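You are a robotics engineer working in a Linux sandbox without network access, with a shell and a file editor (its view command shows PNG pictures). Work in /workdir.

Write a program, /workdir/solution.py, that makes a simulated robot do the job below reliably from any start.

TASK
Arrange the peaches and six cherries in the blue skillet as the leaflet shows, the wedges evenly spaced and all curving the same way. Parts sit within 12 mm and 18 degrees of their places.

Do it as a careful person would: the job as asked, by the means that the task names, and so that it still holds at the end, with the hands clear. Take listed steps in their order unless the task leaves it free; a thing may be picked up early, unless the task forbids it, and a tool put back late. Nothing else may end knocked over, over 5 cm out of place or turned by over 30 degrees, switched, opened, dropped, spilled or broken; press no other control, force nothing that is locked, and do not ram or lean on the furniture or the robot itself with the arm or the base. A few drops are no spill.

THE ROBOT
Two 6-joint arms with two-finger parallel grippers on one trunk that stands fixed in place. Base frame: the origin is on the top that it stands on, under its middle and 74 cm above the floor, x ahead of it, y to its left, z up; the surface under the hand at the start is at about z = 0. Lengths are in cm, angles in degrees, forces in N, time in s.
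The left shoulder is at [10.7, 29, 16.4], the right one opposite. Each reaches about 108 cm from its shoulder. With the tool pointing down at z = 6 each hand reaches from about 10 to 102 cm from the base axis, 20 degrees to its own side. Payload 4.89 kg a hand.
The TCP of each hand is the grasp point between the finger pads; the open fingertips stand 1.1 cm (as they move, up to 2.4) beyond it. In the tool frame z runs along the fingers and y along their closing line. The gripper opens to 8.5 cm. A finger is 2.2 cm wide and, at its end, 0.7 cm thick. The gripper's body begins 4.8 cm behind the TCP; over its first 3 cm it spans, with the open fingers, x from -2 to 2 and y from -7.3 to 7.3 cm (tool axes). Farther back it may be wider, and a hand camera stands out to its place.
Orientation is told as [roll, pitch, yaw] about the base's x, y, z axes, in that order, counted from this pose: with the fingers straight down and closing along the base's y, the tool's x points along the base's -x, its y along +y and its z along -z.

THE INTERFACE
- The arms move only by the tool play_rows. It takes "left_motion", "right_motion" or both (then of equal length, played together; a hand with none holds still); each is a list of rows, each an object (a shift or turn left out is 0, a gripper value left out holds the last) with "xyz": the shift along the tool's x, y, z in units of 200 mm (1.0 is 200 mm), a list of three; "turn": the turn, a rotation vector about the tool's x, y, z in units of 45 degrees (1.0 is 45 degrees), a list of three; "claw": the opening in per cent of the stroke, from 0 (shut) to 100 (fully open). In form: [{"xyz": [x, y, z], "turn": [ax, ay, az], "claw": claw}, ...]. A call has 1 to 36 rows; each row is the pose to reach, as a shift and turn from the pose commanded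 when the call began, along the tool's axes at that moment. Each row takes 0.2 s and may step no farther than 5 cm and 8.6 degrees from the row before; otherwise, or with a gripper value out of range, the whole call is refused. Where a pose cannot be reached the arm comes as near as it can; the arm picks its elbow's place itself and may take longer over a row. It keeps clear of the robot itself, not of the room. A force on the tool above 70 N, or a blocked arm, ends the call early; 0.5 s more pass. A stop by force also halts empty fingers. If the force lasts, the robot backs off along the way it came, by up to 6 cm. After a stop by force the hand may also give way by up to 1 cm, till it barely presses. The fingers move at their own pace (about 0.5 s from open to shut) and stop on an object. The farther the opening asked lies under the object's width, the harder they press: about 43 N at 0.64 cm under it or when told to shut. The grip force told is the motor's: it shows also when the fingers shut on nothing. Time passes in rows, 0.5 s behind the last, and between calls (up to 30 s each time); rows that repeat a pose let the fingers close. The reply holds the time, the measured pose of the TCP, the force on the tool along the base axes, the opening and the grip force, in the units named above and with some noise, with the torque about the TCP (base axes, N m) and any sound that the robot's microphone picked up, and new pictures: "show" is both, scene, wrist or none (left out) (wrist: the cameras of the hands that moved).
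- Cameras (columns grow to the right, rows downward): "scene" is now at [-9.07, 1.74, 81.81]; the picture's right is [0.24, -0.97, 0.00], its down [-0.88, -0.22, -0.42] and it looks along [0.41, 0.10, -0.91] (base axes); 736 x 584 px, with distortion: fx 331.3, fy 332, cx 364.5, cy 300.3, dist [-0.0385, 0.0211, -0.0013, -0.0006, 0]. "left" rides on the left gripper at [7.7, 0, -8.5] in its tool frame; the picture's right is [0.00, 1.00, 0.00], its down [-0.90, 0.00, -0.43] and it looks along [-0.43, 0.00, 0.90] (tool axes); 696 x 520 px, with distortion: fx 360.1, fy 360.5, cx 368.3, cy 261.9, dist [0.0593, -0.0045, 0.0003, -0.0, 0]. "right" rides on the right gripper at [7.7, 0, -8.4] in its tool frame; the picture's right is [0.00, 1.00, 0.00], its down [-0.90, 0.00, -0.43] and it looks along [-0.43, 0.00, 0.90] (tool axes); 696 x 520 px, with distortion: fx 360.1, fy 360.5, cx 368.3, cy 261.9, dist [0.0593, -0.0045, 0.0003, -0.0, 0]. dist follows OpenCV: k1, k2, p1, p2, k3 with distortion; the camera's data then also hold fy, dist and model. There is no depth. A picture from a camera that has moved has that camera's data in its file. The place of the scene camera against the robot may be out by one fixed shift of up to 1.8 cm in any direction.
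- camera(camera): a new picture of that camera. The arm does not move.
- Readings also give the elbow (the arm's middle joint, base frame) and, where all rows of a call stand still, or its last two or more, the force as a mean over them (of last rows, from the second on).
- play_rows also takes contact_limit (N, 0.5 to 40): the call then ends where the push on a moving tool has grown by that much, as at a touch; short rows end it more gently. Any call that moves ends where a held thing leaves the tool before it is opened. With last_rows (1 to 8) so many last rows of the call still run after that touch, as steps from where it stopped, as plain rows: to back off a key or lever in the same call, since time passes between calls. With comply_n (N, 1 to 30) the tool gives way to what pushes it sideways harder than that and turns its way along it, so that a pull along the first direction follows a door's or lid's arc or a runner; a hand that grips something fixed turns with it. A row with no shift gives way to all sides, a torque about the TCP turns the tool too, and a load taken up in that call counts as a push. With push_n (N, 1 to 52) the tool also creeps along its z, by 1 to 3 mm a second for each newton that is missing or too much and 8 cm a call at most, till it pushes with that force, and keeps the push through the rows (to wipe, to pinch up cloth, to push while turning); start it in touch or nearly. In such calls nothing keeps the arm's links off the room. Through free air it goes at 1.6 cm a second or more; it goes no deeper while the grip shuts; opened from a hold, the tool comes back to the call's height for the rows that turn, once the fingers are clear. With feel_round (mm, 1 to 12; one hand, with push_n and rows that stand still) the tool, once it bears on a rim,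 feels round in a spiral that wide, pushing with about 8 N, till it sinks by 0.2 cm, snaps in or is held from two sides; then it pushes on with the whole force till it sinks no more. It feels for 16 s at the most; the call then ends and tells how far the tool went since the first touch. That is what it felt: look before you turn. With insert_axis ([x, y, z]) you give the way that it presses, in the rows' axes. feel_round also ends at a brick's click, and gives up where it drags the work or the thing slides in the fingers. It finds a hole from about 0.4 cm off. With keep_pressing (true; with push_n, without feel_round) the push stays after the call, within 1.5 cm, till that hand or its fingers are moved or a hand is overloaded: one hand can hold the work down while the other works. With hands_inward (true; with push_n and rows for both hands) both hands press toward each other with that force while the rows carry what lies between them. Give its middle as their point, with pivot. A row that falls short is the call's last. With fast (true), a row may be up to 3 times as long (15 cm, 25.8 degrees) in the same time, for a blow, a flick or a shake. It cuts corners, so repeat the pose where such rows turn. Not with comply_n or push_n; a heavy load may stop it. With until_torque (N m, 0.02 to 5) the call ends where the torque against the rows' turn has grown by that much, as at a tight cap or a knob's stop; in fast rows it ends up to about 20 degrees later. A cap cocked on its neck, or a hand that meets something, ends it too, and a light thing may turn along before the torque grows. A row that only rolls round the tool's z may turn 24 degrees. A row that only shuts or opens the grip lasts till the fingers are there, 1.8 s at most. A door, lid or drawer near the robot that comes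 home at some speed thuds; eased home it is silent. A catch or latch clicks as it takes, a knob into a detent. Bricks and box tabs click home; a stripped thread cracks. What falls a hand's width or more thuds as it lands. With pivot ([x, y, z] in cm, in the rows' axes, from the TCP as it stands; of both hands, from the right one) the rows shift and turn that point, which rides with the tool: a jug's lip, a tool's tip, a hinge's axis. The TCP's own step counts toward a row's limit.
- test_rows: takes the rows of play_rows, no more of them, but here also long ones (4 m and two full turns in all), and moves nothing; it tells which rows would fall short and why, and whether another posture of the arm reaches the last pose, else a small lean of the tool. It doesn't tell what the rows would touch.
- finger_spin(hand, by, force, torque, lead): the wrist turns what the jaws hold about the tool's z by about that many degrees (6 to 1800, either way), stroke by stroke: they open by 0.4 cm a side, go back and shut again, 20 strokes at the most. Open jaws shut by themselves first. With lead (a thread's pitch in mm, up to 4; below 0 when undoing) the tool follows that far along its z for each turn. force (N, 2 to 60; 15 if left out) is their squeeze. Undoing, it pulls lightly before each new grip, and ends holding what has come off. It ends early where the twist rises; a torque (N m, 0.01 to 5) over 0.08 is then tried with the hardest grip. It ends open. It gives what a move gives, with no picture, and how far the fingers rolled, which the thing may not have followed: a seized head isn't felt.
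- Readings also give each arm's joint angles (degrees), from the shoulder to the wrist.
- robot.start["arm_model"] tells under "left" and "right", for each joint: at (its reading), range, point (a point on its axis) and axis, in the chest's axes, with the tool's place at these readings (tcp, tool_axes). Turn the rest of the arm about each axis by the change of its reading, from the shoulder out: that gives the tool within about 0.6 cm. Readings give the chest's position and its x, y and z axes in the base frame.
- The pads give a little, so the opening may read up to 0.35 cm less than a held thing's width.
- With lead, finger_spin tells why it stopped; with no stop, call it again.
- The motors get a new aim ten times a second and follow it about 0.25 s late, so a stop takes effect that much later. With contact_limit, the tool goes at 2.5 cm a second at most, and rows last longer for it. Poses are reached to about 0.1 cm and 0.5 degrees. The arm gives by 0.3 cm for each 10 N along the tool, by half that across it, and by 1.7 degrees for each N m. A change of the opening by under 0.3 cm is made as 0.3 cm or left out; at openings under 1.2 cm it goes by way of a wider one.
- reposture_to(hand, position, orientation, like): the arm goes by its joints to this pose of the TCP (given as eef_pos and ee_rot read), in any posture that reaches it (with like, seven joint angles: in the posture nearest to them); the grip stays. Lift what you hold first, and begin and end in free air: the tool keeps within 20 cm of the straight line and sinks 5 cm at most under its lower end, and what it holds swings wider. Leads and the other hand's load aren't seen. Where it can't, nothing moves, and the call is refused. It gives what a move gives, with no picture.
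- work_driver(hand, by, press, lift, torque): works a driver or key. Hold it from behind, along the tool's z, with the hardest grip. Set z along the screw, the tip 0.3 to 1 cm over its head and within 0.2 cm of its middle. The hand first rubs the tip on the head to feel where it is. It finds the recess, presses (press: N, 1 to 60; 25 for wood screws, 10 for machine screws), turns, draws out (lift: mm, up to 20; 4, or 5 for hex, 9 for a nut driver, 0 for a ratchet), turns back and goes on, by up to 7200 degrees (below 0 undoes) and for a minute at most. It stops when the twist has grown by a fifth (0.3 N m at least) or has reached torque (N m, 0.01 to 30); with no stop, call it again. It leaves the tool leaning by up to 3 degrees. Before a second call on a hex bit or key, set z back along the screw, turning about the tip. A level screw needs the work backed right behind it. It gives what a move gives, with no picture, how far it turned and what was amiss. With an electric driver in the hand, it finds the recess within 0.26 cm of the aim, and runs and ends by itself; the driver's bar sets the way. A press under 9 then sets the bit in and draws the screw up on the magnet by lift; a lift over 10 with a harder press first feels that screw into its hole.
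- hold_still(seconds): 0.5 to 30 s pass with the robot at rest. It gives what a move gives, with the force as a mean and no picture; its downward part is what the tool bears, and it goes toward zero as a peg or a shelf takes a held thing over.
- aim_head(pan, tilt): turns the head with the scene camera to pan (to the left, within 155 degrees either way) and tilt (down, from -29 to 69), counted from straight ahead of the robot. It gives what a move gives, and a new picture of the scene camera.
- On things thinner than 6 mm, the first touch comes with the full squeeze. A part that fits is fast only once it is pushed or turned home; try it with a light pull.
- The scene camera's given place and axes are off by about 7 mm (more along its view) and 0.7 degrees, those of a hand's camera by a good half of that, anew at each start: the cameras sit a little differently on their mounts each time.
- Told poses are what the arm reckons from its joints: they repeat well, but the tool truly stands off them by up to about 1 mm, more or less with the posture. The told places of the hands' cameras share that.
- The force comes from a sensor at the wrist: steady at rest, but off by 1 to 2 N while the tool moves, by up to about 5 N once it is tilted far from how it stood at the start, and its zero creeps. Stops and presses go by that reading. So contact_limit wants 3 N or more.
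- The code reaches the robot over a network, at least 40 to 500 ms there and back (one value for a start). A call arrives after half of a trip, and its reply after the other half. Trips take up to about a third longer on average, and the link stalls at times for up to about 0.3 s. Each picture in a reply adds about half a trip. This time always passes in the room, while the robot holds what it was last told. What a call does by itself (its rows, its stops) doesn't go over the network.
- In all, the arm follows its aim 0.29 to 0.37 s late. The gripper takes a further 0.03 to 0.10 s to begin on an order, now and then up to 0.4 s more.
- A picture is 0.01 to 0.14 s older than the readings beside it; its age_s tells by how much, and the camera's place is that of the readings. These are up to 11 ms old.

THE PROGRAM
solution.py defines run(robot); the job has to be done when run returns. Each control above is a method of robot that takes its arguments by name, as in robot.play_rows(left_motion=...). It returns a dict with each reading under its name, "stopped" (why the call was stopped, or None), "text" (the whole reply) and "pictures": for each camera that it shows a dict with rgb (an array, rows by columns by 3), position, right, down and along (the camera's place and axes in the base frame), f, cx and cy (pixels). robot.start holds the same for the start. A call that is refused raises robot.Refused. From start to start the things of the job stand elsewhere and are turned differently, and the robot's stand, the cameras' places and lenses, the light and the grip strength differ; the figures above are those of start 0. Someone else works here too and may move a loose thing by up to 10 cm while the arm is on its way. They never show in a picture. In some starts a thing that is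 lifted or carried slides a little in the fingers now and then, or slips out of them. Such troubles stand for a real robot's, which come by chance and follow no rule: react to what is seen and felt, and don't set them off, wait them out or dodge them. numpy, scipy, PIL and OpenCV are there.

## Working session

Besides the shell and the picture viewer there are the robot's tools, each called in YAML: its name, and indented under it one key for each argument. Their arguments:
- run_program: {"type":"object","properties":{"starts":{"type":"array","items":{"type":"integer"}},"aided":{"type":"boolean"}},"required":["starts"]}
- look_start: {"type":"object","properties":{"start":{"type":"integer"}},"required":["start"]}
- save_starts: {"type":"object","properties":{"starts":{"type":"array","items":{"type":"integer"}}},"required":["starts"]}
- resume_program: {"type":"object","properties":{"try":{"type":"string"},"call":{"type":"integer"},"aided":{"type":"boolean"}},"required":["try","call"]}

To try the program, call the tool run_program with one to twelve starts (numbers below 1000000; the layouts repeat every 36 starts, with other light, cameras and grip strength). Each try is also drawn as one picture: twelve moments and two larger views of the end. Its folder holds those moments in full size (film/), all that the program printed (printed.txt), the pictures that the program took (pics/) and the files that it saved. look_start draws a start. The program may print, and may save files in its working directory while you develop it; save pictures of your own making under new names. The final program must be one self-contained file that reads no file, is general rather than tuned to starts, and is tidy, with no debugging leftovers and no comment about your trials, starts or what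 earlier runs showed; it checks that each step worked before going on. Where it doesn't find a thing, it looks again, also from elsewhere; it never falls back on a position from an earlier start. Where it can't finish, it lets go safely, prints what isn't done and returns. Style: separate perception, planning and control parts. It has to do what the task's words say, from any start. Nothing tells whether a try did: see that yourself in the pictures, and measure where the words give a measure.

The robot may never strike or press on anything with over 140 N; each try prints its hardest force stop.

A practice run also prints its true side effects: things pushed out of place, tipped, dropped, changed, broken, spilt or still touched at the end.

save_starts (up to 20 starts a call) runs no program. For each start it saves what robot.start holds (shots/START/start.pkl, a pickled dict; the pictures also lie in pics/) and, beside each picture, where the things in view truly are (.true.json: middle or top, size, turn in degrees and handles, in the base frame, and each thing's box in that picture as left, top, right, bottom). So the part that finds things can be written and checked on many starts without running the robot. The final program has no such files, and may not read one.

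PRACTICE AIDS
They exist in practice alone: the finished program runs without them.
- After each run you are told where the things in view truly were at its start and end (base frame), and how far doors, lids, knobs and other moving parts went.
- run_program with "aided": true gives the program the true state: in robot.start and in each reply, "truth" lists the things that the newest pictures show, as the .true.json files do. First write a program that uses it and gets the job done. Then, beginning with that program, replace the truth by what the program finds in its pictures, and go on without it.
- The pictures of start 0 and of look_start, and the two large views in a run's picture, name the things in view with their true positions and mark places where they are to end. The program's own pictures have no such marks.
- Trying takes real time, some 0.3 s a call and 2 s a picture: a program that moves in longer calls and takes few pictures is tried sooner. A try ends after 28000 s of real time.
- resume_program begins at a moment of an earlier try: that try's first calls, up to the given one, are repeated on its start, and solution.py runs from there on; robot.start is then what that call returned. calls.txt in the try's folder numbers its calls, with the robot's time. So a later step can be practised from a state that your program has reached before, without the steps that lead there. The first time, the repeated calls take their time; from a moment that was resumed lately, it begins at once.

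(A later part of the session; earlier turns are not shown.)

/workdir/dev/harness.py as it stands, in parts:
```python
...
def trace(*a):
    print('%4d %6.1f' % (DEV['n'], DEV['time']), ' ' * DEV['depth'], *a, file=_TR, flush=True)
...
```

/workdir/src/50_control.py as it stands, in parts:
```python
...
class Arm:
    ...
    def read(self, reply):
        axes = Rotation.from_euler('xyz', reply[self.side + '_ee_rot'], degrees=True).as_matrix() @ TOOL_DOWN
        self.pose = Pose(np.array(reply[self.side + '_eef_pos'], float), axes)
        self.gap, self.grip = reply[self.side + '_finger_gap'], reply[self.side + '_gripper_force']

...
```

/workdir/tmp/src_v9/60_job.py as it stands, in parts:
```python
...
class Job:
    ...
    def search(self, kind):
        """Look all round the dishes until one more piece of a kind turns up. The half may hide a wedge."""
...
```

```bash
cd /workdir; python3 - <<'EOF'
from PIL import Image
import glob
fs=sorted(glob.glob('runs/063_start115/pics/*_right.png'),key=lambda f:int(f.split('/')[-1].split('_')[0]))
sel=[f for f in fs if 70<=int(f.split('/')[-1].split('_')[0])<=135][:9]
print(sel)
W=Image.new('RGB',(3*464,3*347))
for i,f in enumerate(sel):
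    W.paste(Image.open(f).resize((464,347)),((i%3)*464,(i//3)*347))
W.save('tmp/m115.png')
EOF
grep -n "grip\|N " tmp/notes* 2>/dev/null | head; ls tmp | tr '\n' ' ' | cut -c1-1500; ls runs | tr '\n' ' '
```

```text
['runs/063_start115/pics/070_right.png', 'runs/063_start115/pics/075_right.png', 'runs/063_start115/pics/086_right.png', 'runs/063_start115/pics/091_right.png', 'runs/063_start115/pics/095_right.png', 'runs/063_start115/pics/100_right.png', 'runs/063_start115/pics/106_right.png', 'runs/063_start115/pics/117_right.png', 'runs/063_start115/pics/121_right.png']
R.pkl S.pkl S2.pkl a.png all.py b.png ba.py build.sh c1.py c2.py c3.py c4.py cal_031_start0_left.pkl cal_031_start0_right.pkl cal_031_start13_left.pkl cal_031_start13_right.pkl col.py e1.py e_a.py e_horn.py ed.py ed1.py ed2.py ed3.py ed4.py ed5.py edit_a.py f1.py g1.py g2.py geo.py hb.py k1.py k2.py k3.py k4.py kin.py lay.py leaf.py leaf2.py leaflets.pkl lib.py m115.png m_left_0.png m_left_1.png m_left_2.png m_right_0.png m_right_1.png m_right_2.png m_scene_0.png m_scene_1.png m_scene_2.png m_scene_3.png m_scene_4.png m_scene_5.png mk.sh montage.py n1.py n2.py n3.py o1.txt o2.txt o3.txt o_0.png o_1.png p1.py p15.py p2.py p3.py p4.py p5.py q1.py r1.py reach2.py s1.py s2.py s3.py self.pkl seq.py sl.py sl2.py src_v1 src_v2 src_v3 src_v4 src_v5 src_v6 src_v7 src_v8 src_v9 sz.py t1.py t2.py t3.py t4.py to.py tr.sh ts.py v1.py v2.py v3.py v4.py v5.py v6.py v7.py w1.py 
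002_start1 004_start0 005_start0 006_start0 007_start0 007_start3 007_start4 008_start4 009_start0 009_start13 010_start0 010_start13 010_start15 011_start0 011_start15 012_start0 013_start0 014_start0 014_start15 015_start0 015_start13 015_start15 015_start26 016_start0 016_start15 017_start0 018_start15 019_start0 019_start15 020_start34 021_start0 021_start34 022_start0 022_start15 022_start49 023_start0 023_start15 023_start49 024_start0 024_start49 025_start0 026_start0 026_start49 027_start0 027_start49 028_start0 029_start19 029_start34 029_start7 030_start13 031_start0 031_start13 032_start13 032_start15 032_start26 033_start1 033_start2 033_start5 034_start2 035_start13 036_start13 037_start13 038_start13 039_start13 040_start13 041_start19 041_start2 041_start21 041_start33 041_start34 041_start35 042_start0 042_start13 042_start15 043_start0 043_start13 043_start15 044_start13 044_start15 045_start0 045_start13 045_start15 046_start13 046_start15 046_start21 047_start19 047_start21 047_start33 048_start0 048_start13 048_start15 049_start0 049_start13 049_start15 050_start0 050_start13 050_start15 051_start0 051_start19 051_start6 052_start0 052_start13 052_start15 053_start0 053_start13 053_start15 054_start10 054_start11 054_start18 054_start23 054_start24 054_start29 054_start30 054_start31 054_start8 055_start24 055_start31 055_start8 056_start12 056_start24 056_start6 057_start1 057_start12 057_start5 058_start100 058_start101 058_start102 058_start103 058_start104 058_start105 058_start106 058_start107 058_start108 058_start109 058_start110 058_start111 059_start103 060_start103 061_start103 062_start102 062_start103 062_start106 063_start112 063_start113 063_start114 063_start115 063_start116 063_start117 063_start118 063_start119 063_start120 063_start121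 
```

View /workdir/tmp/m115.png

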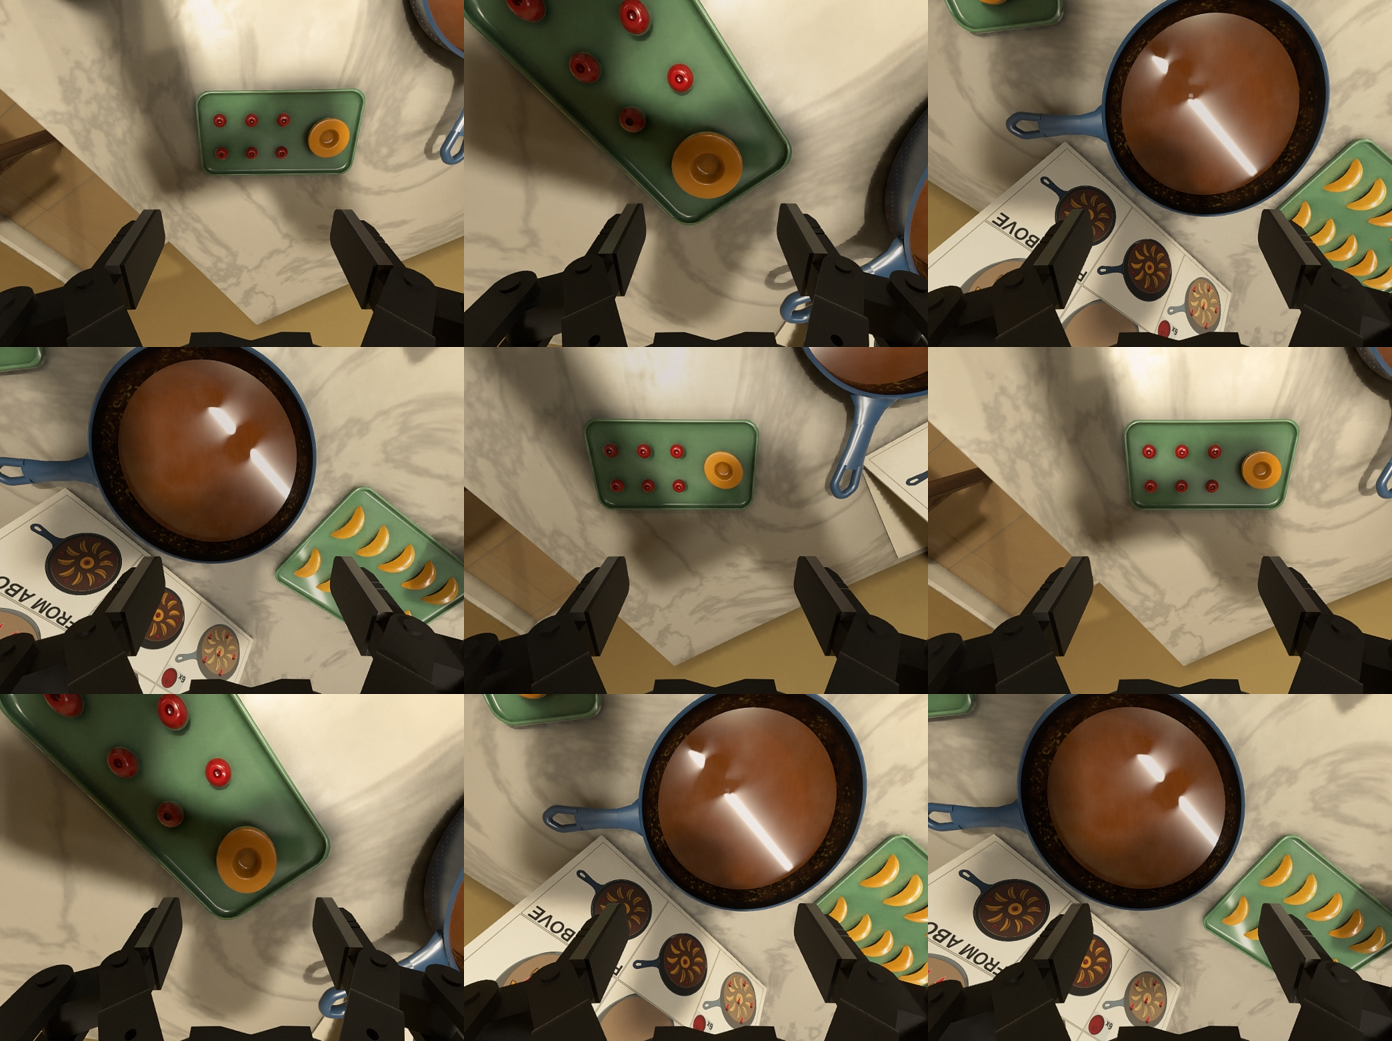

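```bash
cd /workdir; cat tmp/ts.py | head -30; ls dev; ls runs/062_start102; grep -n "jaws\|gap" runs/062_start102/printed.txt | head -20; head -c 1200 runs/062_start102/printed.txt; cat tmp/build.sh
```

```text
import sys,re,glob,math
run=sys.argv[1]; a=int(sys.argv[2]) if len(sys.argv)>2 else 0; b=int(sys.argv[3]) if len(sys.argv)>3 else 1e9
L=[l.rstrip() for l in open(glob.glob('/workdir/runs/'+run)[0]+'/trace.txt')]
def tidy(s):
    s=re.sub(r'(-?\d+\.\d)\d',r'\1',s); s=re.sub(r'\s+',' ',s).replace('[ ','[').replace(' ]',']').replace('wedge[','w[').replace('roll ','r').replace('pitch ','p').replace('left','L').replace('right','R')
    return re.sub(r'(w\[\S+ \S+) 0\.9\]',r'\1]',s)
def xy(s): return [float(v) for v in re.findall(r'\[\s*(-?[\d.]+)\s+(-?[\d.]+)',s)[-1]]
def result(i,spot,stop='count'):
    best=None; n=0
    for l in L[i+1:]:
        if ' seen ' in l and math.dist(xy(l),spot)<5 and (best is None or math.dist(xy(l),spot)<math.dist(xy(best),spot)): best=l
        if ' count ' in l: break
    return tidy(best[best.index('seen')+5:]) if best else 'nothing new'
last=''
for i,l in enumerate(L):
    m=re.match(r'\s*(\d+)\s+[\d.]+\s+(.*)',l); n=int(m[1]); t=m[2]
    if not a<=n<=b: continue
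    nxt=re.sub(r'^\s*\d+\s+[\d.]+\s+','',next((x for x in L[i+1:] if not re.match(r'\s*\d+\s+[\d.]+\s+(\?|\. |clear)',x)),''))
    out=None
    if t.startswith(('THROWN','INJECTED')): out=t[:6]+' '+(result(i,xy(t)) if '[' in t else '')
    elif t.startswith('TROUBLE') and 'thrown' not in t: out=t[:110]
    elif t.startswith('work_on') and not t.endswith('None'):
        stop=any('as much as' in x for x in L[i+1:i+14] if ' . ' in x)
        out=t[8:]+' => '+result(i,xy(t))+' !'*stop
    elif t.startswith('turn_over') and nxt.startswith('take_by'):
        g=[x for x in L[i+1:i+22] if ' . ' in x]; put=next((x for x in L[i+1:i+30] if re.search(r'\d +put ',x)),None)
        out=t+' g%.1f'%max(float(re.search(r'grip ([\d.]+)',x)[1]) for x in g[:9])+(' => '+result(i,xy(put)) if put else '')
    elif t.startswith('park') and nxt.startswith('fetch'): out=t
    elif t.startswith('deliver'): out='deliver '+t.split()[1][0]+' '+' '.join(t.split()[-2:])
    elif t.startswith(('make_room','search','survey','draw ','loosen')): out=t
aided.py
base.py
base2.py
core.py
drill.txt
e1.py
e10.py
e11.py
e12.py
e13.py
e14.py
e15.py
e16.py
e17.py
e18.py
e19.py
e2.py
e20.py
e21.py
e22.py
e23.py
e24.py
e25.py
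e26.py
e27.py
e28.py
e29.py
e3.py
e30.py
e31.py
e32.py
e33.py
e34.py
e35.py
e36.py
e37.py
e38.py
e39.py
e4.py
e40.py
e41.py
e42.py
e5.py
e6.py
e7.py
e8.py
e9.py
harness.py
perch.txt
calls.txt
film
film.png
log.pkl
pics
printed.txt
solution.py
trace.txt
Trouble: the peach wedge does not lie as it should.
The fruit lies as the leaflet shows.
skillet [35.04 -2.99] -42.1 real 1841 cpu 46 drops 0
#!/bin/bash
# usage: build.sh [python lines to append]
cd /workdir; cat src/*.py dev/harness.py > solution.py; [ -n "$1" ] && echo -e "$1" >> solution.py; python3 -m pyflakes solution.py 2>/dev/null; python3 -c "compile(open('solution.py').read(),'s','exec')"
```

```bash
cd /workdir; grep -n -m1 -A12 "fetch" runs/062_start102/trace.txt | cut -c1-200; cat > tmp/grips.py <<'EOF'
import glob,re,os
import numpy as np
for d in sorted(glob.glob('/workdir/runs/0[3-6]*/trace.txt')):
    L=open(d).read().split('\n')
    out={'half':[],'wedge':[],'cherry':[]}
    for i,l in enumerate(L):
        m=re.search(r'\d +fetch .*?(half|wedge|cherry)',l)
        if m:
            g=[]
            for x in L[i+1:i+25]:
                if re.search(r'\d +(deliver|TROUBLE|set_aside|put)',x): break
                mm=re.search(r'gap ([\d.]+) grip ([\d.]+)',x)
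                if mm: g.append((float(mm[2]),float(mm[1])))
            if g: out[m[1]].append(max(g))
    s=d.split('/')[3]
    t=''
    for k,v in out.items():
        if v:
            v=np.array(v); t+=' | %s n%d grip %.1f..%.1f gap %.2f..%.2f'%(k,len(v),v[:,0].min(),v[:,0].max(),v[:,1].min(),v[:,1].max())
    if out['half']: print(s,t)
EOF
python3 tmp/grips.py
```

```text
80:  86   97.8     fetch right  half[ 27.45 -24.66   0.5 ]/0 [ half[ 27.45 -24.66   0.5 ]/39 s0 t0 c0.0]
81-  88  102.7      . r 9 [ 27.4  -24.7   11.01] gap 7.00 grip 0.1 F [ 0.1 -0.4 -0.4]  
82-  88  102.7      look_again right  half[ 27.45 -24.66   0.5 ]/0 (1.00 15.00)
83-  89  102.7       ->  half[ 27.26 -24.66   0.5 ]/0 err 0.07 0 tilt 0 z 1.7
84-  89  102.7      take [ half[ 27.26 -24.66   0.5 ]/39 s0 t0 c0.0]
85-  90  107.4       . r 8 [ 27.27 -24.71   3.67] gap 7.00 grip 0.0 F [ 0.2 -0.3  0. ]  
86-  91  108.7       . r 1 [ 27.26 -24.71   3.67] gap 5.80 grip 0.1 F [0.  0.1 0.2]  
87-  92  110.7       . r 1 [ 27.26 -24.7    3.79] gap 5.08 grip 10.7 F [-0.4  0.   0.9]  
88-  93  112.6       . r 5 [ 27.26 -24.62  11.  ] gap 5.08 grip 10.6 F [ 0.4 -1.  -0.5]  
89-  93  112.6     deliver right [ half[35.03 -3.    0.9 ]/53 s0 t0 c0.0] 0 0
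90-  95  115.3      . r 7 [35.02 -2.96 10.97] gap 5.08 grip 9.9 F [-0.1 -0.7 -0.8]  
91-  96  115.3      put P[35.03 -3.    4.17]
92-  97  120.1       . r 8 [35.04 -3.01  4.19] gap 5.08 grip 10.0 F [ 0.1 -0.3  0.6] stopped in row 8 (right hand): the force on the tool changed by as much as was asked; the  
030_start13  | half n1 grip 8.8..8.8 gap 5.08..5.08 | wedge n1 grip 7.4..7.4 gap 1.55..1.55
032_start13  | half n1 grip 8.3..8.3 gap 5.12..5.12 | wedge n16 grip 0.1..11.4 gap 1.53..3.04
032_start15  | half n1 grip 10.2..10.2 gap 4.99..4.99 | wedge n10 grip 7.9..10.7 gap 1.52..1.57
032_start26  | half n1 grip 8.1..8.1 gap 5.00..5.00 | wedge n10 grip 7.0..9.6 gap 1.52..1.56
033_start1  | half n1 grip 8.5..8.5 gap 5.05..5.05 | wedge n12 grip 7.6..11.3 gap 1.51..1.57
033_start2  | half n1 grip 10.4..10.4 gap 5.16..5.16 | wedge n6 grip 5.8..7.7 gap 1.51..1.56
033_start5  | half n4 grip 0.0..0.0 gap 7.00..7.00
041_start19  | half n2 grip 8.5..9.1 gap 4.92..4.92 | wedge n35 grip 0.0..32.8 gap 0.00..3.04
041_start2  | half n14 grip 0.0..10.5 gap 5.16..7.03 | wedge n31 grip 0.0..18.9 gap 0.00..3.29
041_start21  | half n1 grip 8.0..8.0 gap 4.97..4.97 | wedge n40 grip 0.0..20.9 gap 0.00..3.08
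041_start33  | half n1 grip 9.0..9.0 gap 5.00..5.00 | wedge n23 grip 0.1..36.1 gap 0.00..3.09
041_start34  | half n2 grip 8.2..9.6 gap 4.93..5.00 | wedge n42 grip 0.0..31.9 gap 0.00..3.13
041_start35  | half n5 grip 8.6..10.5 gap 4.97..4.99 | wedge n32 grip 0.0..29.9 gap 0.00..3.04
047_start19  | half n1 grip 8.3..8.3 gap 4.92..4.92 | wedge n11 grip 0.0..11.7 gap 1.28..3.04
047_start21  | half n1 grip 8.4..8.4 gap 4.97..4.97 | wedge n15 grip 0.3..9.5 gap 1.29..1.57
047_start33  | half n1 grip 9.1..9.1 gap 5.00..5.00 | wedge n10 grip 8.0..11.2 gap 1.47..1.51
051_start0  | half n1 grip 9.7..9.7 gap 4.95..4.95 | wedge n16 grip 0.1..11.3 gap 1.32..3.04
051_start19  | half n1 grip 8.4..8.4 gap 4.92..4.92 | wedge n14 grip 0.1..12.2 gap 1.48..3.00
051_start6  | half n1 grip 8.9..8.9 gap 4.99..4.99 | wedge n14 grip 8.3..10.5 gap 1.48..1.56
053_start0  | half n1 grip 9.4..9.4 gap 4.95..4.95 | wedge n11 grip 0.0..12.7 gap 1.39..3.00
053_start13  | half n1 grip 7.9..7.9 gap 5.08..5.08 | wedge n13 grip 6.7..8.7 gap 1.53..1.55
053_start15  | half n1 grip 10.7..10.7 gap 4.99..4.99 | wedge n22 grip 0.0..10.9 gap 1.44..3.04
054_start10  | half n1 grip 10.9..10.9 gap 5.03..5.03 | wedge n11 grip 7.7..9.8 gap 1.43..1.53
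054_start11  | half n3 grip 0.0..9.0 gap 4.99..7.01 | wedge n10 grip 8.1..11.3 gap 1.49..1.56
054_start18  | half n1 grip 9.6..9.6 gap 4.95..4.95 | wedge n10 grip 8.6..11.8 gap 1.52..1.55
054_start23  | half n1 grip 7.4..7.4 gap 5.04..5.04 | wedge n12 grip 5.8..8.1 gap 1.57..1.60
054_start24  | half n1 grip 7.8..7.8 gap 5.04..5.04 | wedge n38 grip 0.0..9.7 gap 1.53..3.03
054_start29  | half n1 grip 8.5..8.5 gap 4.96..4.96 | wedge n11 grip 7.5..10.1 gap 1.48..1.57
054_start30  | half n1 grip 8.2..8.2 gap 5.12..5.12 | wedge n14 grip 4.9..6.8 gap 1.52..1.55
054_start31  | half n1 grip 8.4..8.4 gap 4.91..4.91 | wedge n10 grip 7.8..12.0 gap 1.51..1.57
054_start8  | half n1 grip 10.8..10.8 gap 5.07..5.07 | wedge n10 grip 7.6..10.8 gap 1.52..1.55
056_start12  | half n1 grip 9.6..9.6 gap 5.07..5.07 | wedge n16 grip 6.4..8.7 gap 1.52..1.55
056_start24  | half n1 grip 7.9..7.9 gap 5.04..5.04 | wedge n14 grip 0.0..8.9 gap 1.53..3.03
056_start6  | half n1 grip 9.5..9.5 gap 5.04..5.04 | wedge n14 grip 7.7..11.0 gap 1.51..1.56
057_start1  | half n2 grip 8.8..9.8 gap 4.99..5.05 | wedge n10 grip 0.1..12.3 gap 1.51..2.99
057_start12  | half n1 grip 9.1..9.1 gap 5.11..5.11 | wedge n5 grip 7.6..8.8 gap 1.52..1.55
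057_start5  | half n1 grip 6.7..6.7 gap 5.08..5.08 | wedge n9 grip 5.3..8.0 gap 1.57..1.61
062_start102  | half n1 grip 10.7..10.7 gap 5.08..5.08 | wedge n10 grip 7.6..10.0 gap 1.51..1.56
062_start103  | half n1 grip 9.7..9.7 gap 5.00..5.00 | wedge n12 grip 6.9..10.2 gap 1.52..1.56
062_start106  | half n1 grip 9.7..9.7 gap 5.16..5.16 | wedge n10 grip 6.3..8.4 gap 1.57..1.59
```

```bash
cd /workdir; for r in 002_start1 004_start0 005_start0 006_start0 007_start0 007_start3 007_start4 008_start4 009_start0 009_start13; do echo "== $r $(wc -l < runs/$r/printed.txt)"; grep -i "gap\|grip\|claw" runs/$r/printed.txt | cut -c1-130 | head -34; done | head -230
```

```text
== 002_start1 
== 004_start0 22
left None to [55.7  45.7  33.87] (0, 0, 0) -> [55.66 45.66 33.92] [0.1, -0.1, -0.1] gap 8.51 grip 0.1 F [0.0, 0.1, 0.0] q [-19.8, 
left None to [36 31 30] (0, 0, 0) -> [35.97 30.98 30.  ] [0.1, -0.2, -0.1] gap 8.51 grip 0.0 F [0.3, 0.1, 0.6] q [-4.6, -28.5, 0.0
right None to [56.09 -1.76 32.53] (0, 0, 0) -> [56.06 -1.77 32.52] [0.0, 0.0, 0.0] gap 8.51 grip 0.1 F [-0.1, -0.1, -0.1] q [26.8,
right None to [35 -3 32] (0, 0, 0) -> [35.   -3.02 32.  ] [0.0, -0.1, 0.0] gap 8.51 grip 0.2 F [0.3, 0.0, -0.4] q [37.4, -3.3, 0.0
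right None to [38 -3 28] (0, 25, 0) -> [38.03 -3.03 28.02] [-0.1, 25.1, 0.0] gap 8.51 grip 0.1 F [0.3, 0.0, 0.9] q [29.2, 10.5, 0.
right None to [42  2 20] (0, -20, 0) -> [41.99  1.95 20.04] [-0.1, -20.1, 0.1] gap 8.51 grip 0.1 F [-0.6, -0.3, -0.6] q [42.9, 8.0
right None to [48  2 15] (0, -30, 0) -> [47.99  2.   15.  ] [-0.2, -30.1, 0.2] gap 8.51 grip 0.0 F [-0.8, -0.4, -0.7] q [41.3, 16.
right None to [50  2 12] (0, -30, 0) -> [49.95  1.96 11.97] [-0.2, -30.1, 0.1] gap 8.51 grip 0.0 F [-1.1, -1.1, -0.9] q [39.9, 21.
right None to [50 15 12] (0, -30, 0) -> [49.96 14.98 11.96] [-0.3, -30.2, 0.2] gap 8.51 grip 0.1 F [-1.3, -0.8, -1.0] q [49.0, 32.
right None to [40 12 22] (0, -35, 0) -> [39.95 11.91 21.96] [-0.1, -34.9, 0.2] gap 8.51 grip 0.1 F [-0.5, -0.7, -1.6] q [56.1, 16.
right None to [ 22 -20  20] (0, 0, 0) -> [ 22.04 -20.03  19.95] [0.1, -0.1, 0.1] gap 8.51 grip 0.1 F [0.1, -0.1, 0.1] q [24.3, -36
right None to [ 18 -18   8] (0, 0, 0) -> [ 18.01 -18.03   7.99] [0.0, -0.1, 0.1] gap 8.51 grip 0.0 F [0.2, 0.1, 0.5] q [33.5, -26.
left None to [36 31 20] (0, 0, 0) -> [36.01 31.01 20.01] [0.1, -0.1, -0.1] gap 8.51 grip 0.1 F [0.8, -0.2, 0.8] q [-4.6, -26.3, 0.
left None to [36 31  8] (0, 0, 0) -> [35.94 30.98  8.02] [0.1, -0.1, -0.1] gap 8.51 grip 0.0 F [0.5, -0.8, 0.0] q [-4.6, -15.1, 0.
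left None to [36 31  6] (0, 0, 90) -> [36.01 30.97  6.  ] [0.0, 0.0, 89.9] gap 8.51 grip 0.1 F [0.8, -0.5, 0.7] q [-4.6, -11.7, 0.
left None to [36 31  6] (0, 0, 0) -> [36.   30.96  5.98] [0.1, -0.1, 0.0] gap 8.51 grip 0.1 F [1.0, 0.2, 0.0] q [-4.5, -11.7, 0.0,
left None to [36 31  6] (0, 0, -90) -> [36.   30.95  5.95] [0.1, 0.1, -89.9] gap 8.51 grip 0.0 F [1.1, 0.2, 0.0] q [-4.5, -11.6, 0
left None to [36 31 20] (0, 0, 0) -> [36.   30.96 19.99] [0.0, -0.2, -0.1] gap 8.51 grip 0.0 F [0.6, -0.2, 0.2] q [-4.6, -26.4, 0.
== 005_start0 99
left None to [55.7  45.7  33.87] (0, 0, 0) -> [55.66 45.66 33.92] [0.1, -0.1, -0.1] gap 8.51 grip 0.1 F [0.0, 0.1, 0.0] q [-19.8, 
left None to [36 31 20] (0, 0, 0) -> [36.01 30.97 19.98] [0.1, -0.2, -0.1] gap 8.51 grip 0.0 F [0.3, 0.2, 0.4] q [-4.6, -26.4, 0.0
right None to [56.09 -1.76 32.53] (0, 0, 0) -> [56.05 -1.78 32.56] [0.0, 0.0, 0.0] gap 8.51 grip 0.1 F [0.2, -0.3, -0.3] q [26.8, 
right None to [ 35 -23  32] (0, 0, 0) -> [ 34.95 -23.    32.01] [0.0, -0.1, 0.0] gap 8.51 grip 0.2 F [0.4, 0.2, 0.2] q [10.5, -24.
left None to [37.5 30.5  4. ] (0, 0, 0) -> [37.5  30.47  4.05] [0.1, 0.0, -0.2] gap 3.04 grip 0.2 F [0.8, -0.1, 0.3] q [-3.4, -5.3
left None to [37.5 33.3  4. ] (0, 0, 90) -> [37.5  33.29  4.03] [-0.2, 0.0, 90.0] gap 0.0 grip 31.4 F [0.0, -0.8, 0.3] q [-8.8, -6
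left None to [38.1 30.6  4. ] (0, 0, 0) -> [38.08 30.59  4.  ] [0.2, 0.3, -0.2] gap 0.0 grip 31.3 F [0.4, 0.2, 0.2] q [-3.4, -4.2,
left None to [38.1 30.6  2.4] (0, 0, 0) -> [38.14 30.58  2.9 ] [0.2, 0.3, -0.1] gap 0.0 grip 31.0 F [1.0, -0.2, 1.0] q [-3.5, -2.1
left_finger_gap: 0.0
left_gripper_force: 31.0
right_finger_gap: 8.51
right_gripper_force: 0.1
left None to [38.1 30.6  6. ] (0, 0, 0) -> [38.01 30.57  6.  ] [-0.2, -0.4, -0.1] gap 0.0 grip 30.7 F [0.5, -0.2, 0.3] q [-3.8, -8
left None to [34.2 37.   7. ] (0, 0, -8.0) -> [34.06 36.99  6.95] [-0.4, -0.3, -7.7] gap 3.99 grip 0.1 F [0.8, -0.2, 0.5] q [-18.4
left None to [34.2  37.    2.96] (0, 0, -8.0) -> [34.07 37.    2.9 ] [-0.3, -0.3, -7.8] gap 3.99 grip 0.1 F [0.9, -0.3, 0.5] q [-1
left g3.00 to [34.2  37.    2.96] (0, 0, -8.0) -> [34.07 37.    2.91] [-0.3, -0.3, -7.8] gap 3.0 grip 0.0 F [1.1, -0.2, 0.3] q [-1
left g2.68 to [34.2  37.    2.96] (0, 0, -8.0) -> [34.08 37.    2.91] [-0.3, -0.3, -7.8] gap 2.67 grip 0.1 F [0.8, -0.2, 0.4] q [-
left g2.36 to [34.2  37.    2.96] (0, 0, -8.0) -> [34.08 37.    2.93] [-0.3, -0.3, -7.7] gap 2.41 grip 0.4 F [0.9, -0.9, 1.0] q [-
left g2.04 to [34.2  37.    2.96] (0, 0, -8.0) -> [34.12 37.01  3.15] [-0.4, -0.3, -7.7] gap 2.11 grip 5.2 F [-1.2, 0.1, 6.0] q [-
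left g1.72 to [34.2  37.    2.96] (0, 0, -8.0) -> [34.12 36.94  3.15] [-0.3, -0.2, -7.8] gap 1.95 grip 8.6 F [-1.6, -0.7, 6.6] q [
left g1.40 to [34.2  37.    2.96] (0, 0, -8.0) -> [34.25 36.96  3.44] [-0.7, -0.4, -7.6] gap 1.65 grip 11.9 F [0.2, 2.8, 6.7] q [-
left g1.08 to [34.2  37.    2.96] (0, 0, -8.0) -> [34.24 36.91  3.35] [-0.5, -0.3, -8.1] gap 1.49 grip 17.0 F [2.2, -3.4, 17.1] q 
left None to [34.2  37.    6.96] (0, 0, -8.0) -> [34.05 36.94  6.75] [-0.2, 0.1, -8.1] gap 1.29 grip 10.9 F [0.9, 0.5, -0.4] q [-1
left None to [34.2  37.    3.06] (0, 0, -8.0) -> [34.11 36.94  3.03] [-0.2, 0.0, -8.1] gap 1.29 grip 10.1 F [-0.6, -0.6, 6.3] q [-
left None to [34.2  37.    3.06] (0, 0, -8.0) -> [34.12 36.94  3.03] [-0.2, 0.0, -8.1] gap 3.6 grip 0.0 F [0.7, 0.3, -0.2] q [-17.
left None to [34.2 37.   7. ] (0, 0, -8.0) -> [34.07 36.96  6.82] [-0.2, 0.0, -8.1] gap 3.6 grip 0.1 F [1.0, 0.1, 0.1] q [-17.9, -
left None to [33.1 31.6  7. ] (0, 0, -18.0) -> [32.97 31.56  6.81] [0.0, 0.0, -18.1] gap 3.99 grip 0.0 F [0.7, 0.2, 0.2] q [-6.4, 
left None to [33.1  31.6   3.11] (0, 0, -18.0) -> [32.98 31.56  2.91] [0.0, 0.0, -18.1] gap 3.99 grip 0.1 F [1.1, -0.4, 0.9] q [-6
left g3.00 to [33.1  31.6   3.11] (0, 0, -18.0) -> [32.97 31.56  2.91] [0.0, 0.0, -18.1] gap 3.0 grip 0.0 F [1.0, -0.2, 0.6] q [-6
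left g2.68 to [33.1  31.6   3.11] (0, 0, -18.0) -> [32.97 31.56  2.91] [0.0, 0.0, -18.1] gap 2.67 grip 0.0 F [1.0, -0.5, 0.7] q [-
left g2.36 to [33.1  31.6   3.11] (0, 0, -18.0) -> [32.98 31.56  2.94] [-0.1, 0.0, -18.1] gap 2.41 grip 0.7 F [1.3, -0.4, 1.7] q [
left g2.04 to [33.1  31.6   3.11] (0, 0, -18.0) -> [32.98 31.56  3.09] [-0.2, 0.0, -18.1] gap 2.15 grip 7.0 F [-0.7, 0.0, 6.1] q [
left g1.72 to [33.1  31.6   3.11] (0, 0, -18.0) -> [32.98 31.51  3.17] [0.0, 0.1, -18.1] gap 1.91 grip 9.1 F [-1.6, 0.8, 6.9] q [-
left g1.40 to [33.1  31.6   3.11] (0, 0, -18.0) -> [32.96 31.44  3.17] [-0.4, 0.2, -18.2] gap 1.68 grip 9.3 F [-0.8, -2.5, 10.1] q
== 006_start0 101
l down err [-0.03  0.02  0.02] gap 3.63 grip 0.2 F [0.3, 0.2, 1.6] 
l g2.47 err [-0.01  0.01 -0.  ] gap 2.44 grip 0.2 F [0.7, -0.4, 0.9] 
l g2.39 err [-0.01  0.01  0.01] gap 2.38 grip 0.5 F [0.2, -0.6, 0.8] 
l g2.31 err [-0.    0.01  0.02] gap 2.41 grip 1.1 F [0.3, -0.3, 0.9] 
l g2.23 err [0.02 0.   0.13] gap 2.28 grip 1.8 F [0.3, -0.3, 3.8] 
l g2.15 err [0.02 0.01 0.11] gap 2.28 grip 3.3 F [-0.4, 0.5, 3.7] 
l lift err [ 0.02  0.   -1.46] gap 2.11 grip 0.1 F [0.6, -0.1, -0.2] stopped in row 3 (left hand): the held thing left the tool; t
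l back err [-0.03  0.03 -0.02] gap 2.11 grip 0.2 F [0.6, -0.2, 0.1] 
l down err [0.01 0.   0.11] gap 2.24 grip 2.3 F [-0.2, -0.9, 5.7] 
l down err [-0.02 -0.02 -0.06] gap 3.6 grip 0.0 F [0.5, -0.2, 1.2] 
l g2.47 err [-0.03 -0.03 -0.09] gap 2.48 grip 0.0 F [0.3, -0.4, 1.0] 
l g2.39 err [-0.03 -0.03 -0.09] gap 2.41 grip 0.1 F [0.2, -0.1, 0.7] 
l g2.31 err [-0.03 -0.03 -0.09] gap 2.28 grip 0.0 F [0.5, -0.1, 0.6] 
l g2.23 err [-0.04 -0.04 -0.08] gap 2.21 grip 0.1 F [0.8, -0.1, 0.6] 
l g2.15 err [-0.04 -0.04 -0.07] gap 2.11 grip 0.3 F [0.8, -0.4, 0.7] 
l g2.07 err [-0.05 -0.04 -0.07] gap 2.11 grip 0.0 F [0.7, 0.0, 0.6] 
l g1.99 err [-0.03 -0.04  0.02] gap 1.95 grip 5.7 F [0.9, -0.4, 2.0] 
l lift err [-0.04 -0.05 -1.98] gap 2.08 grip 0.1 F [0.1, 0.5, 0.2] stopped in row 3 (left hand): the held thing left the tool; the
l back err [-0.03 -0.   -0.04] gap 2.08 grip 0.1 F [0.6, -0.2, 0.3] 
l down err [-0.06 -0.01 -0.04] gap 2.08 grip 0.0 F [0.3, -0.2, 0.4] 
l down err [-0.01  0.06  0.03] gap 3.56 grip 0.0 F [0.1, -0.2, 1.2] 
l g2.47 err [-0.01  0.03 -0.03] gap 2.48 grip 0.1 F [0.3, -0.5, 0.6] 
l g2.39 err [-0.02  0.03 -0.04] gap 2.38 grip 0.0 F [0.0, -0.2, 0.7] 
l g2.31 err [-0.02  0.03 -0.03] gap 2.28 grip 0.1 F [0.2, -0.3, 0.6] 
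l g2.23 err [-0.02  0.03 -0.03] gap 2.28 grip 0.1 F [0.4, -0.3, 0.4] 
l g2.15 err [-0.03  0.03 -0.02] gap 2.15 grip 0.0 F [-0.1, 0.0, 0.7] 
l g2.07 err [-0.03  0.03 -0.01] gap 2.08 grip 0.2 F [0.1, 0.1, 0.8] 
l g1.99 err [-0.03  0.03 -0.02] gap 1.95 grip 0.1 F [0.1, -0.1, 1.0] 
l g1.91 err [-0.03  0.01 -0.01] gap 1.88 grip 0.0 F [0.1, -0.1, 0.5] 
l g1.83 err [-0.02  0.01  0.03] gap 1.82 grip 1.0 F [0.3, -0.1, 1.8] 
l g1.75 err [-0.02  0.02  0.06] gap 1.82 grip 2.1 F [0.0, 0.5, 3.1] 
l lift err [-0.04  0.01 -0.06] gap 1.72 grip 0.1 F [0.8, -0.2, 0.2] 
l back err [ 0.01 -0.05 -0.01] gap 1.72 grip 0.1 F [0.4, -0.2, 0.8] 
l down err [-0.04 -0.04  0.03] gap 1.75 grip 1.4 F [-0.1, -0.5, 2.8] 
== 007_start0 21
l None err [-0.03 -0.04  0.05] gap 1.49 grip 0.2 F [0.6, -0.1, 0.4] stopped in row 7 (left hand): the held thing left the tool; th
== 007_start3 21
l None err [-0.01 -0.01 -0.33] gap 1.15 grip 0.2 F [-0.9, -0.6, -0.1] stopped in row 3 (left hand): the held thing left the tool; 
== 007_start4 188
r caramel err [0.02 0.01 0.68] gap 0.0 grip 28.1 F [0.3, 0.2, 0.5] stopped in row 21 (right hand): the force on the tool changed b
r g5.90 err [ 0.06 -0.05  4.92] gap 5.92 grip 0.0 F [-0.4, 0.0, 0.1] 
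r g5.82 err [ 0.06 -0.05  4.92] gap 5.85 grip 0.1 F [-0.3, 0.1, 0.0] 
r g5.74 err [ 0.06 -0.05  4.92] gap 5.71 grip 0.1 F [-0.5, -0.1, 0.0] 
r g5.66 err [ 0.06 -0.05  4.92] gap 5.64 grip 0.1 F [-0.4, 0.4, -0.1] 
r g5.58 err [ 0.06 -0.05  4.92] gap 5.64 grip 0.0 F [-0.2, -0.1, -0.1] 
r g5.50 err [ 0.06 -0.05  4.92] gap 5.51 grip 0.1 F [-0.2, -0.1, -0.2] 
r g5.42 err [ 0.06 -0.05  4.92] gap 5.44 grip 0.1 F [-0.5, 0.0, -0.2] 
r g5.34 err [ 0.06 -0.05  4.92] gap 5.3 grip 0.1 F [-0.6, 0.1, 0.1] 
r g5.26 err [ 0.06 -0.05  4.92] gap 5.24 grip 0.0 F [-0.5, 0.0, 0.0] 
r g5.18 err [ 0.06 -0.05  4.92] gap 5.24 grip 0.0 F [-0.1, 0.2, 0.1] 
r g5.10 err [ 0.06 -0.05  4.92] gap 5.13 grip 0.1 F [-0.5, 0.3, 0.1] 
r g5.02 err [ 0.06 -0.05  4.92] gap 5.03 grip 0.0 F [-0.4, 0.0, 0.2] 
r g4.94 err [ 0.06 -0.05  4.92] gap 4.93 grip 0.1 F [-0.3, 0.1, 0.0] 
r g4.86 err [ 0.06 -0.05  4.92] gap 4.83 grip 0.2 F [-0.4, 0.3, 0.1] 
r g4.78 err [ 0.06 -0.05  4.92] gap 4.83 grip 0.1 F [-0.3, 0.1, -0.2] 
r g4.70 err [ 0.06 -0.05  4.92] gap 4.73 grip 0.0 F [-0.2, 0.2, -0.1] 
r g4.62 err [ 0.06 -0.05  4.92] gap 4.62 grip 0.0 F [-0.5, 0.2, -0.1] 
r g4.54 err [ 0.06 -0.05  4.92] gap 4.52 grip 0.1 F [-0.4, 0.3, 0.2] 
r g4.46 err [ 0.06 -0.05  4.92] gap 4.52 grip 0.1 F [-0.2, 0.1, -0.3] 
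r g4.38 err [ 0.06 -0.05  4.92] gap 4.45 grip 0.0 F [-0.5, 0.0, 0.1] 
r g4.30 err [ 0.06 -0.05  4.92] gap 4.32 grip 0.1 F [-0.4, 0.4, -0.1] 
r g4.22 err [ 0.06 -0.05  4.92] gap 4.25 grip 0.0 F [-0.3, -0.1, -0.1] 
r g4.14 err [ 0.06 -0.05  4.92] gap 4.11 grip 0.0 F [-0.3, 0.0, 0.3] 
r g4.06 err [ 0.06 -0.05  4.92] gap 4.11 grip 0.0 F [-0.3, 0.0, 0.0] 
r g3.98 err [ 0.06 -0.05  4.92] gap 4.01 grip 0.1 F [-0.2, 0.4, 0.3] 
r g3.90 err [ 0.06 -0.05  4.92] gap 3.91 grip 0.1 F [-0.3, 0.2, 0.1] 
r g3.82 err [ 0.06 -0.05  4.92] gap 3.81 grip 0.1 F [-0.3, 0.2, 0.0] 
r g3.74 err [ 0.06 -0.05  4.92] gap 3.71 grip 0.1 F [-0.4, -0.2, -0.2] 
r g3.66 err [ 0.06 -0.05  4.92] gap 3.71 grip 0.0 F [-0.5, -0.2, -0.4] 
r g3.58 err [ 0.06 -0.05  4.92] gap 3.6 grip 0.0 F [-0.5, 0.0, -0.2] 
r g3.50 err [ 0.06 -0.05  4.92] gap 3.54 grip 0.1 F [-0.4, 0.0, -0.1] 
r g3.42 err [ 0.06 -0.05  4.92] gap 3.4 grip 0.1 F [-0.4, 0.2, -0.2] 
r g3.34 err [ 0.06 -0.05  4.92] gap 3.33 grip 0.0 F [-0.1, 0.1, 0.0] 
== 008_start4 8
== 009_start0 12
l None err [0.18 0.22 0.5 ] gap 1.35 grip 0.0 F [0.4, 1.1, 5.0] stopped in row 2 (left hand): the held thing left the tool; the co
== 009_start13 16
l None err [-0.04 -0.05  0.03] gap 1.48 grip 0.0 F [-0.9, -0.6, 1.4] stopped in row 2 (left hand): the held thing left the tool; t
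l None err [-0.01  0.05 -0.04] gap 1.4 grip 1.1 F [-0.6, -0.4, 0.6] stopped in row 2 (left hand): the held thing left the tool; th
l None err [ 0.09 -0.01  0.08] gap 1.44 grip 1.0 F [-0.4, -0.6, 2.9] stopped in row 2 (left hand): the held thing left the tool; t
l None err [-0.01 -0.05 -0.  ] gap 1.36 grip 1.5 F [-0.5, -2.3, 3.1] stopped in row 2 (left hand): the held thing left the tool; t
l None err [ 0.   -0.01  0.04] gap 1.4 grip 0.8 F [-0.4, -0.9, 1.9] stopped in row 2 (left hand): the held thing left the tool; thbash: runs/002_start1/printed.txt: No such file or directory
grep: runs/002_start1/printed.txt: No such file or directory
```

```bash
cd /workdir; cat > tmp/grips2.py <<'EOF'
import glob,re
import numpy as np
# horn grasps: sequences of gap/grip
n=0
for d in sorted(glob.glob('/workdir/runs/0[4-6]*/trace.txt')):
    L=open(d).read().split('\n')
    for i,l in enumerate(L):
        if 'take_by_horns' in l:
            g=[]
            for x in L[i+1:i+14]:
                mm=re.search(r' r 1 .*gap ([\d.]+) grip ([\d.]+)',x)
                if mm and float(mm[1])<6.9: g.append('%s/%s'%(mm[1],mm[2]))
                if re.search(r'\d +(TROUBLE|set_aside|put)',x): break
            n+=1
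            if n<45: print(d.split('/')[3],' '.join(g))
print(n)
for d in sorted(glob.glob('/workdir/runs/0[3-6]*/trace.txt')):
    L=open(d).read().split('\n'); v=[]
    for i,l in enumerate(L):
        if re.search(r'\d +take \[ *c',l):
            g=[(float(m[2]),float(m[1])) for x in L[i+1:i+5] if (m:=re.search(r'gap ([\d.]+) grip ([\d.]+)',x))]
            if g: v.append(max(g))
    if v: v=np.array(v); print(d.split('/')[3],'cherry n%d grip %.1f..%.1f gap %.2f..%.2f'%(len(v),v[:,0].min(),v[:,0].max(),v[:,1].min(),v[:,1].max()))
EOF
python3 tmp/grips2.py; grep -m2 -A9 "take \[wedge" runs/062_start102/trace.txt | cut -c1-110; cat runs/0{59,60,61}_start103/printed.txt | cut -c1-200 | head -30
```

```text
053_start0 
053_start15 
053_start15 
053_start15 
053_start15 
054_start30 
054_start30 
054_start30 
054_start30 
054_start30 
054_start30 
054_start30 
054_start30 
054_start30 
056_start12 
056_start12 
056_start12 
056_start24 
056_start24 
056_start24 
056_start6 
056_start6 
056_start6 
056_start6 
056_start6 
056_start6 
057_start1 
057_start1 6.32/0.2 6.09/1.0 5.83/5.6
057_start1 
057_start1 
057_start1 
057_start12 
057_start12 
057_start12 
057_start12 
057_start12 
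057_start12 
057_start12 
057_start12 
057_start12 
057_start12 
057_start12 
057_start5 
43
 117  142.0      take [wedge[34.01 27.41  0.5 ]/11 s0 t26 c0.0]
 118  146.6       . l 8 [33.71 28.73  3.96] gap 3.04 grip 0.1 F [-0.4  0.3  0.7]  
 119  148.8       . l 11 [33.72 28.77  3.51] gap 3.04 grip 0.2 F [-0.3  0.1  0.7] stopped in row 7 (left hand)
 120  150.0       . l 1 [33.73 28.65  3.59] gap 3.04 grip 0.0 F [-0.4 -0.4 -0.1]  
 121  151.7       . l 1 [33.72 28.63  3.5 ] gap 2.31 grip 0.0 F [-0.2  0.   0.2]  
 122  153.1       . l 2 [33.74 28.65  3.39] gap 1.92 grip 0.0 F [-0.6  0.   0.3]  
 123  154.4       . l 1 [33.74 28.65  3.4 ] gap 1.56 grip 8.9 F [-0.7  0.3 -0.2]  
 124  156.3       . l 5 [33.72 28.66 10.98] gap 1.56 grip 8.5 F [-0.3 -0.1 -0.9]  
 124  156.3     deliver left [wedge[40.8  -8.21  0.9 ]/-42 s0 t26 c0.0] 1 0
 126  160.2      . l 13 [41.81 -7.25 10.89] gap 1.56 grip 9.2 F [0.1 1.3 0.4]  
--
 137  174.5      take [wedge[30.2  43.44  0.5 ]/9 s0 t26 c2.4]
 138  179.0       . l 8 [29.91 44.66  3.96] gap 2.96 grip 0.1 F [-0.8  0.7  0.4]  
 139  181.3       . l 11 [29.93 44.69  3.47] gap 2.96 grip 0.1 F [-0.1  0.7  0.6] stopped in row 7 (left hand)
 140  182.5       . l 1 [30.   44.7   3.59] gap 2.96 grip 0.1 F [-0.6  0.5  0. ]  
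 141  184.2       . l 1 [30.   44.69  3.48] gap 2.28 grip 0.0 F [-0.6  0.  -0.1]  
 142  185.6       . l 2 [30.01 44.72  3.39] gap 1.89 grip 0.1 F [-0.8  0.1  0.4]  
 143  187.1       . l 1 [29.98 44.8   3.42] gap 1.51 grip 7.8 F [-0.8  0.   0.2]  
 144  189.0       . l 5 [29.98 44.78 11.01] gap 1.51 grip 8.3 F [-0.5  0.  -0.9]  
 144  189.0     deliver left [wedge[42.77 -3.81  0.9 ]/-6 s0 t26 c0.0] 1 1
 146  193.6      . l 16 [42.97 -2.54 11.2 ] gap 1.51 grip 8.8 F [-0.6  0.7  0.4]  
{'left_eef_pos': [41.05, 21.59, 3.24], 'left_ee_rot': [20.3, 0.0, 34.6], 'left_wrist_force': [0.2, -0.4, 0.7], 'left_mean force': [0.14, -0.73, 0.37], 'left_wrist_torque': [0.12, 0.01, 0.01], 'left_fi
{'left_eef_pos': [41.02, 21.63, 11.09], 'left_ee_rot': [20.1, -0.1, 34.7], 'left_wrist_force': [0.1, -1.0, 0.3], 'left_wrist_torque': [0.11, -0.03, -0.01], 'left_finger_gap': 7.24, 'left_gripper_force
{'left_eef_pos': [31.13, 10.45, 25.99], 'left_ee_rot': [0.2, -0.1, 48.1], 'left_wrist_force': [0.3, -0.1, -0.4], 'left_wrist_torque': [0.01, 0.04, 0.0], 'left_finger_gap': 1.12, 'left_gripper_force': 
```

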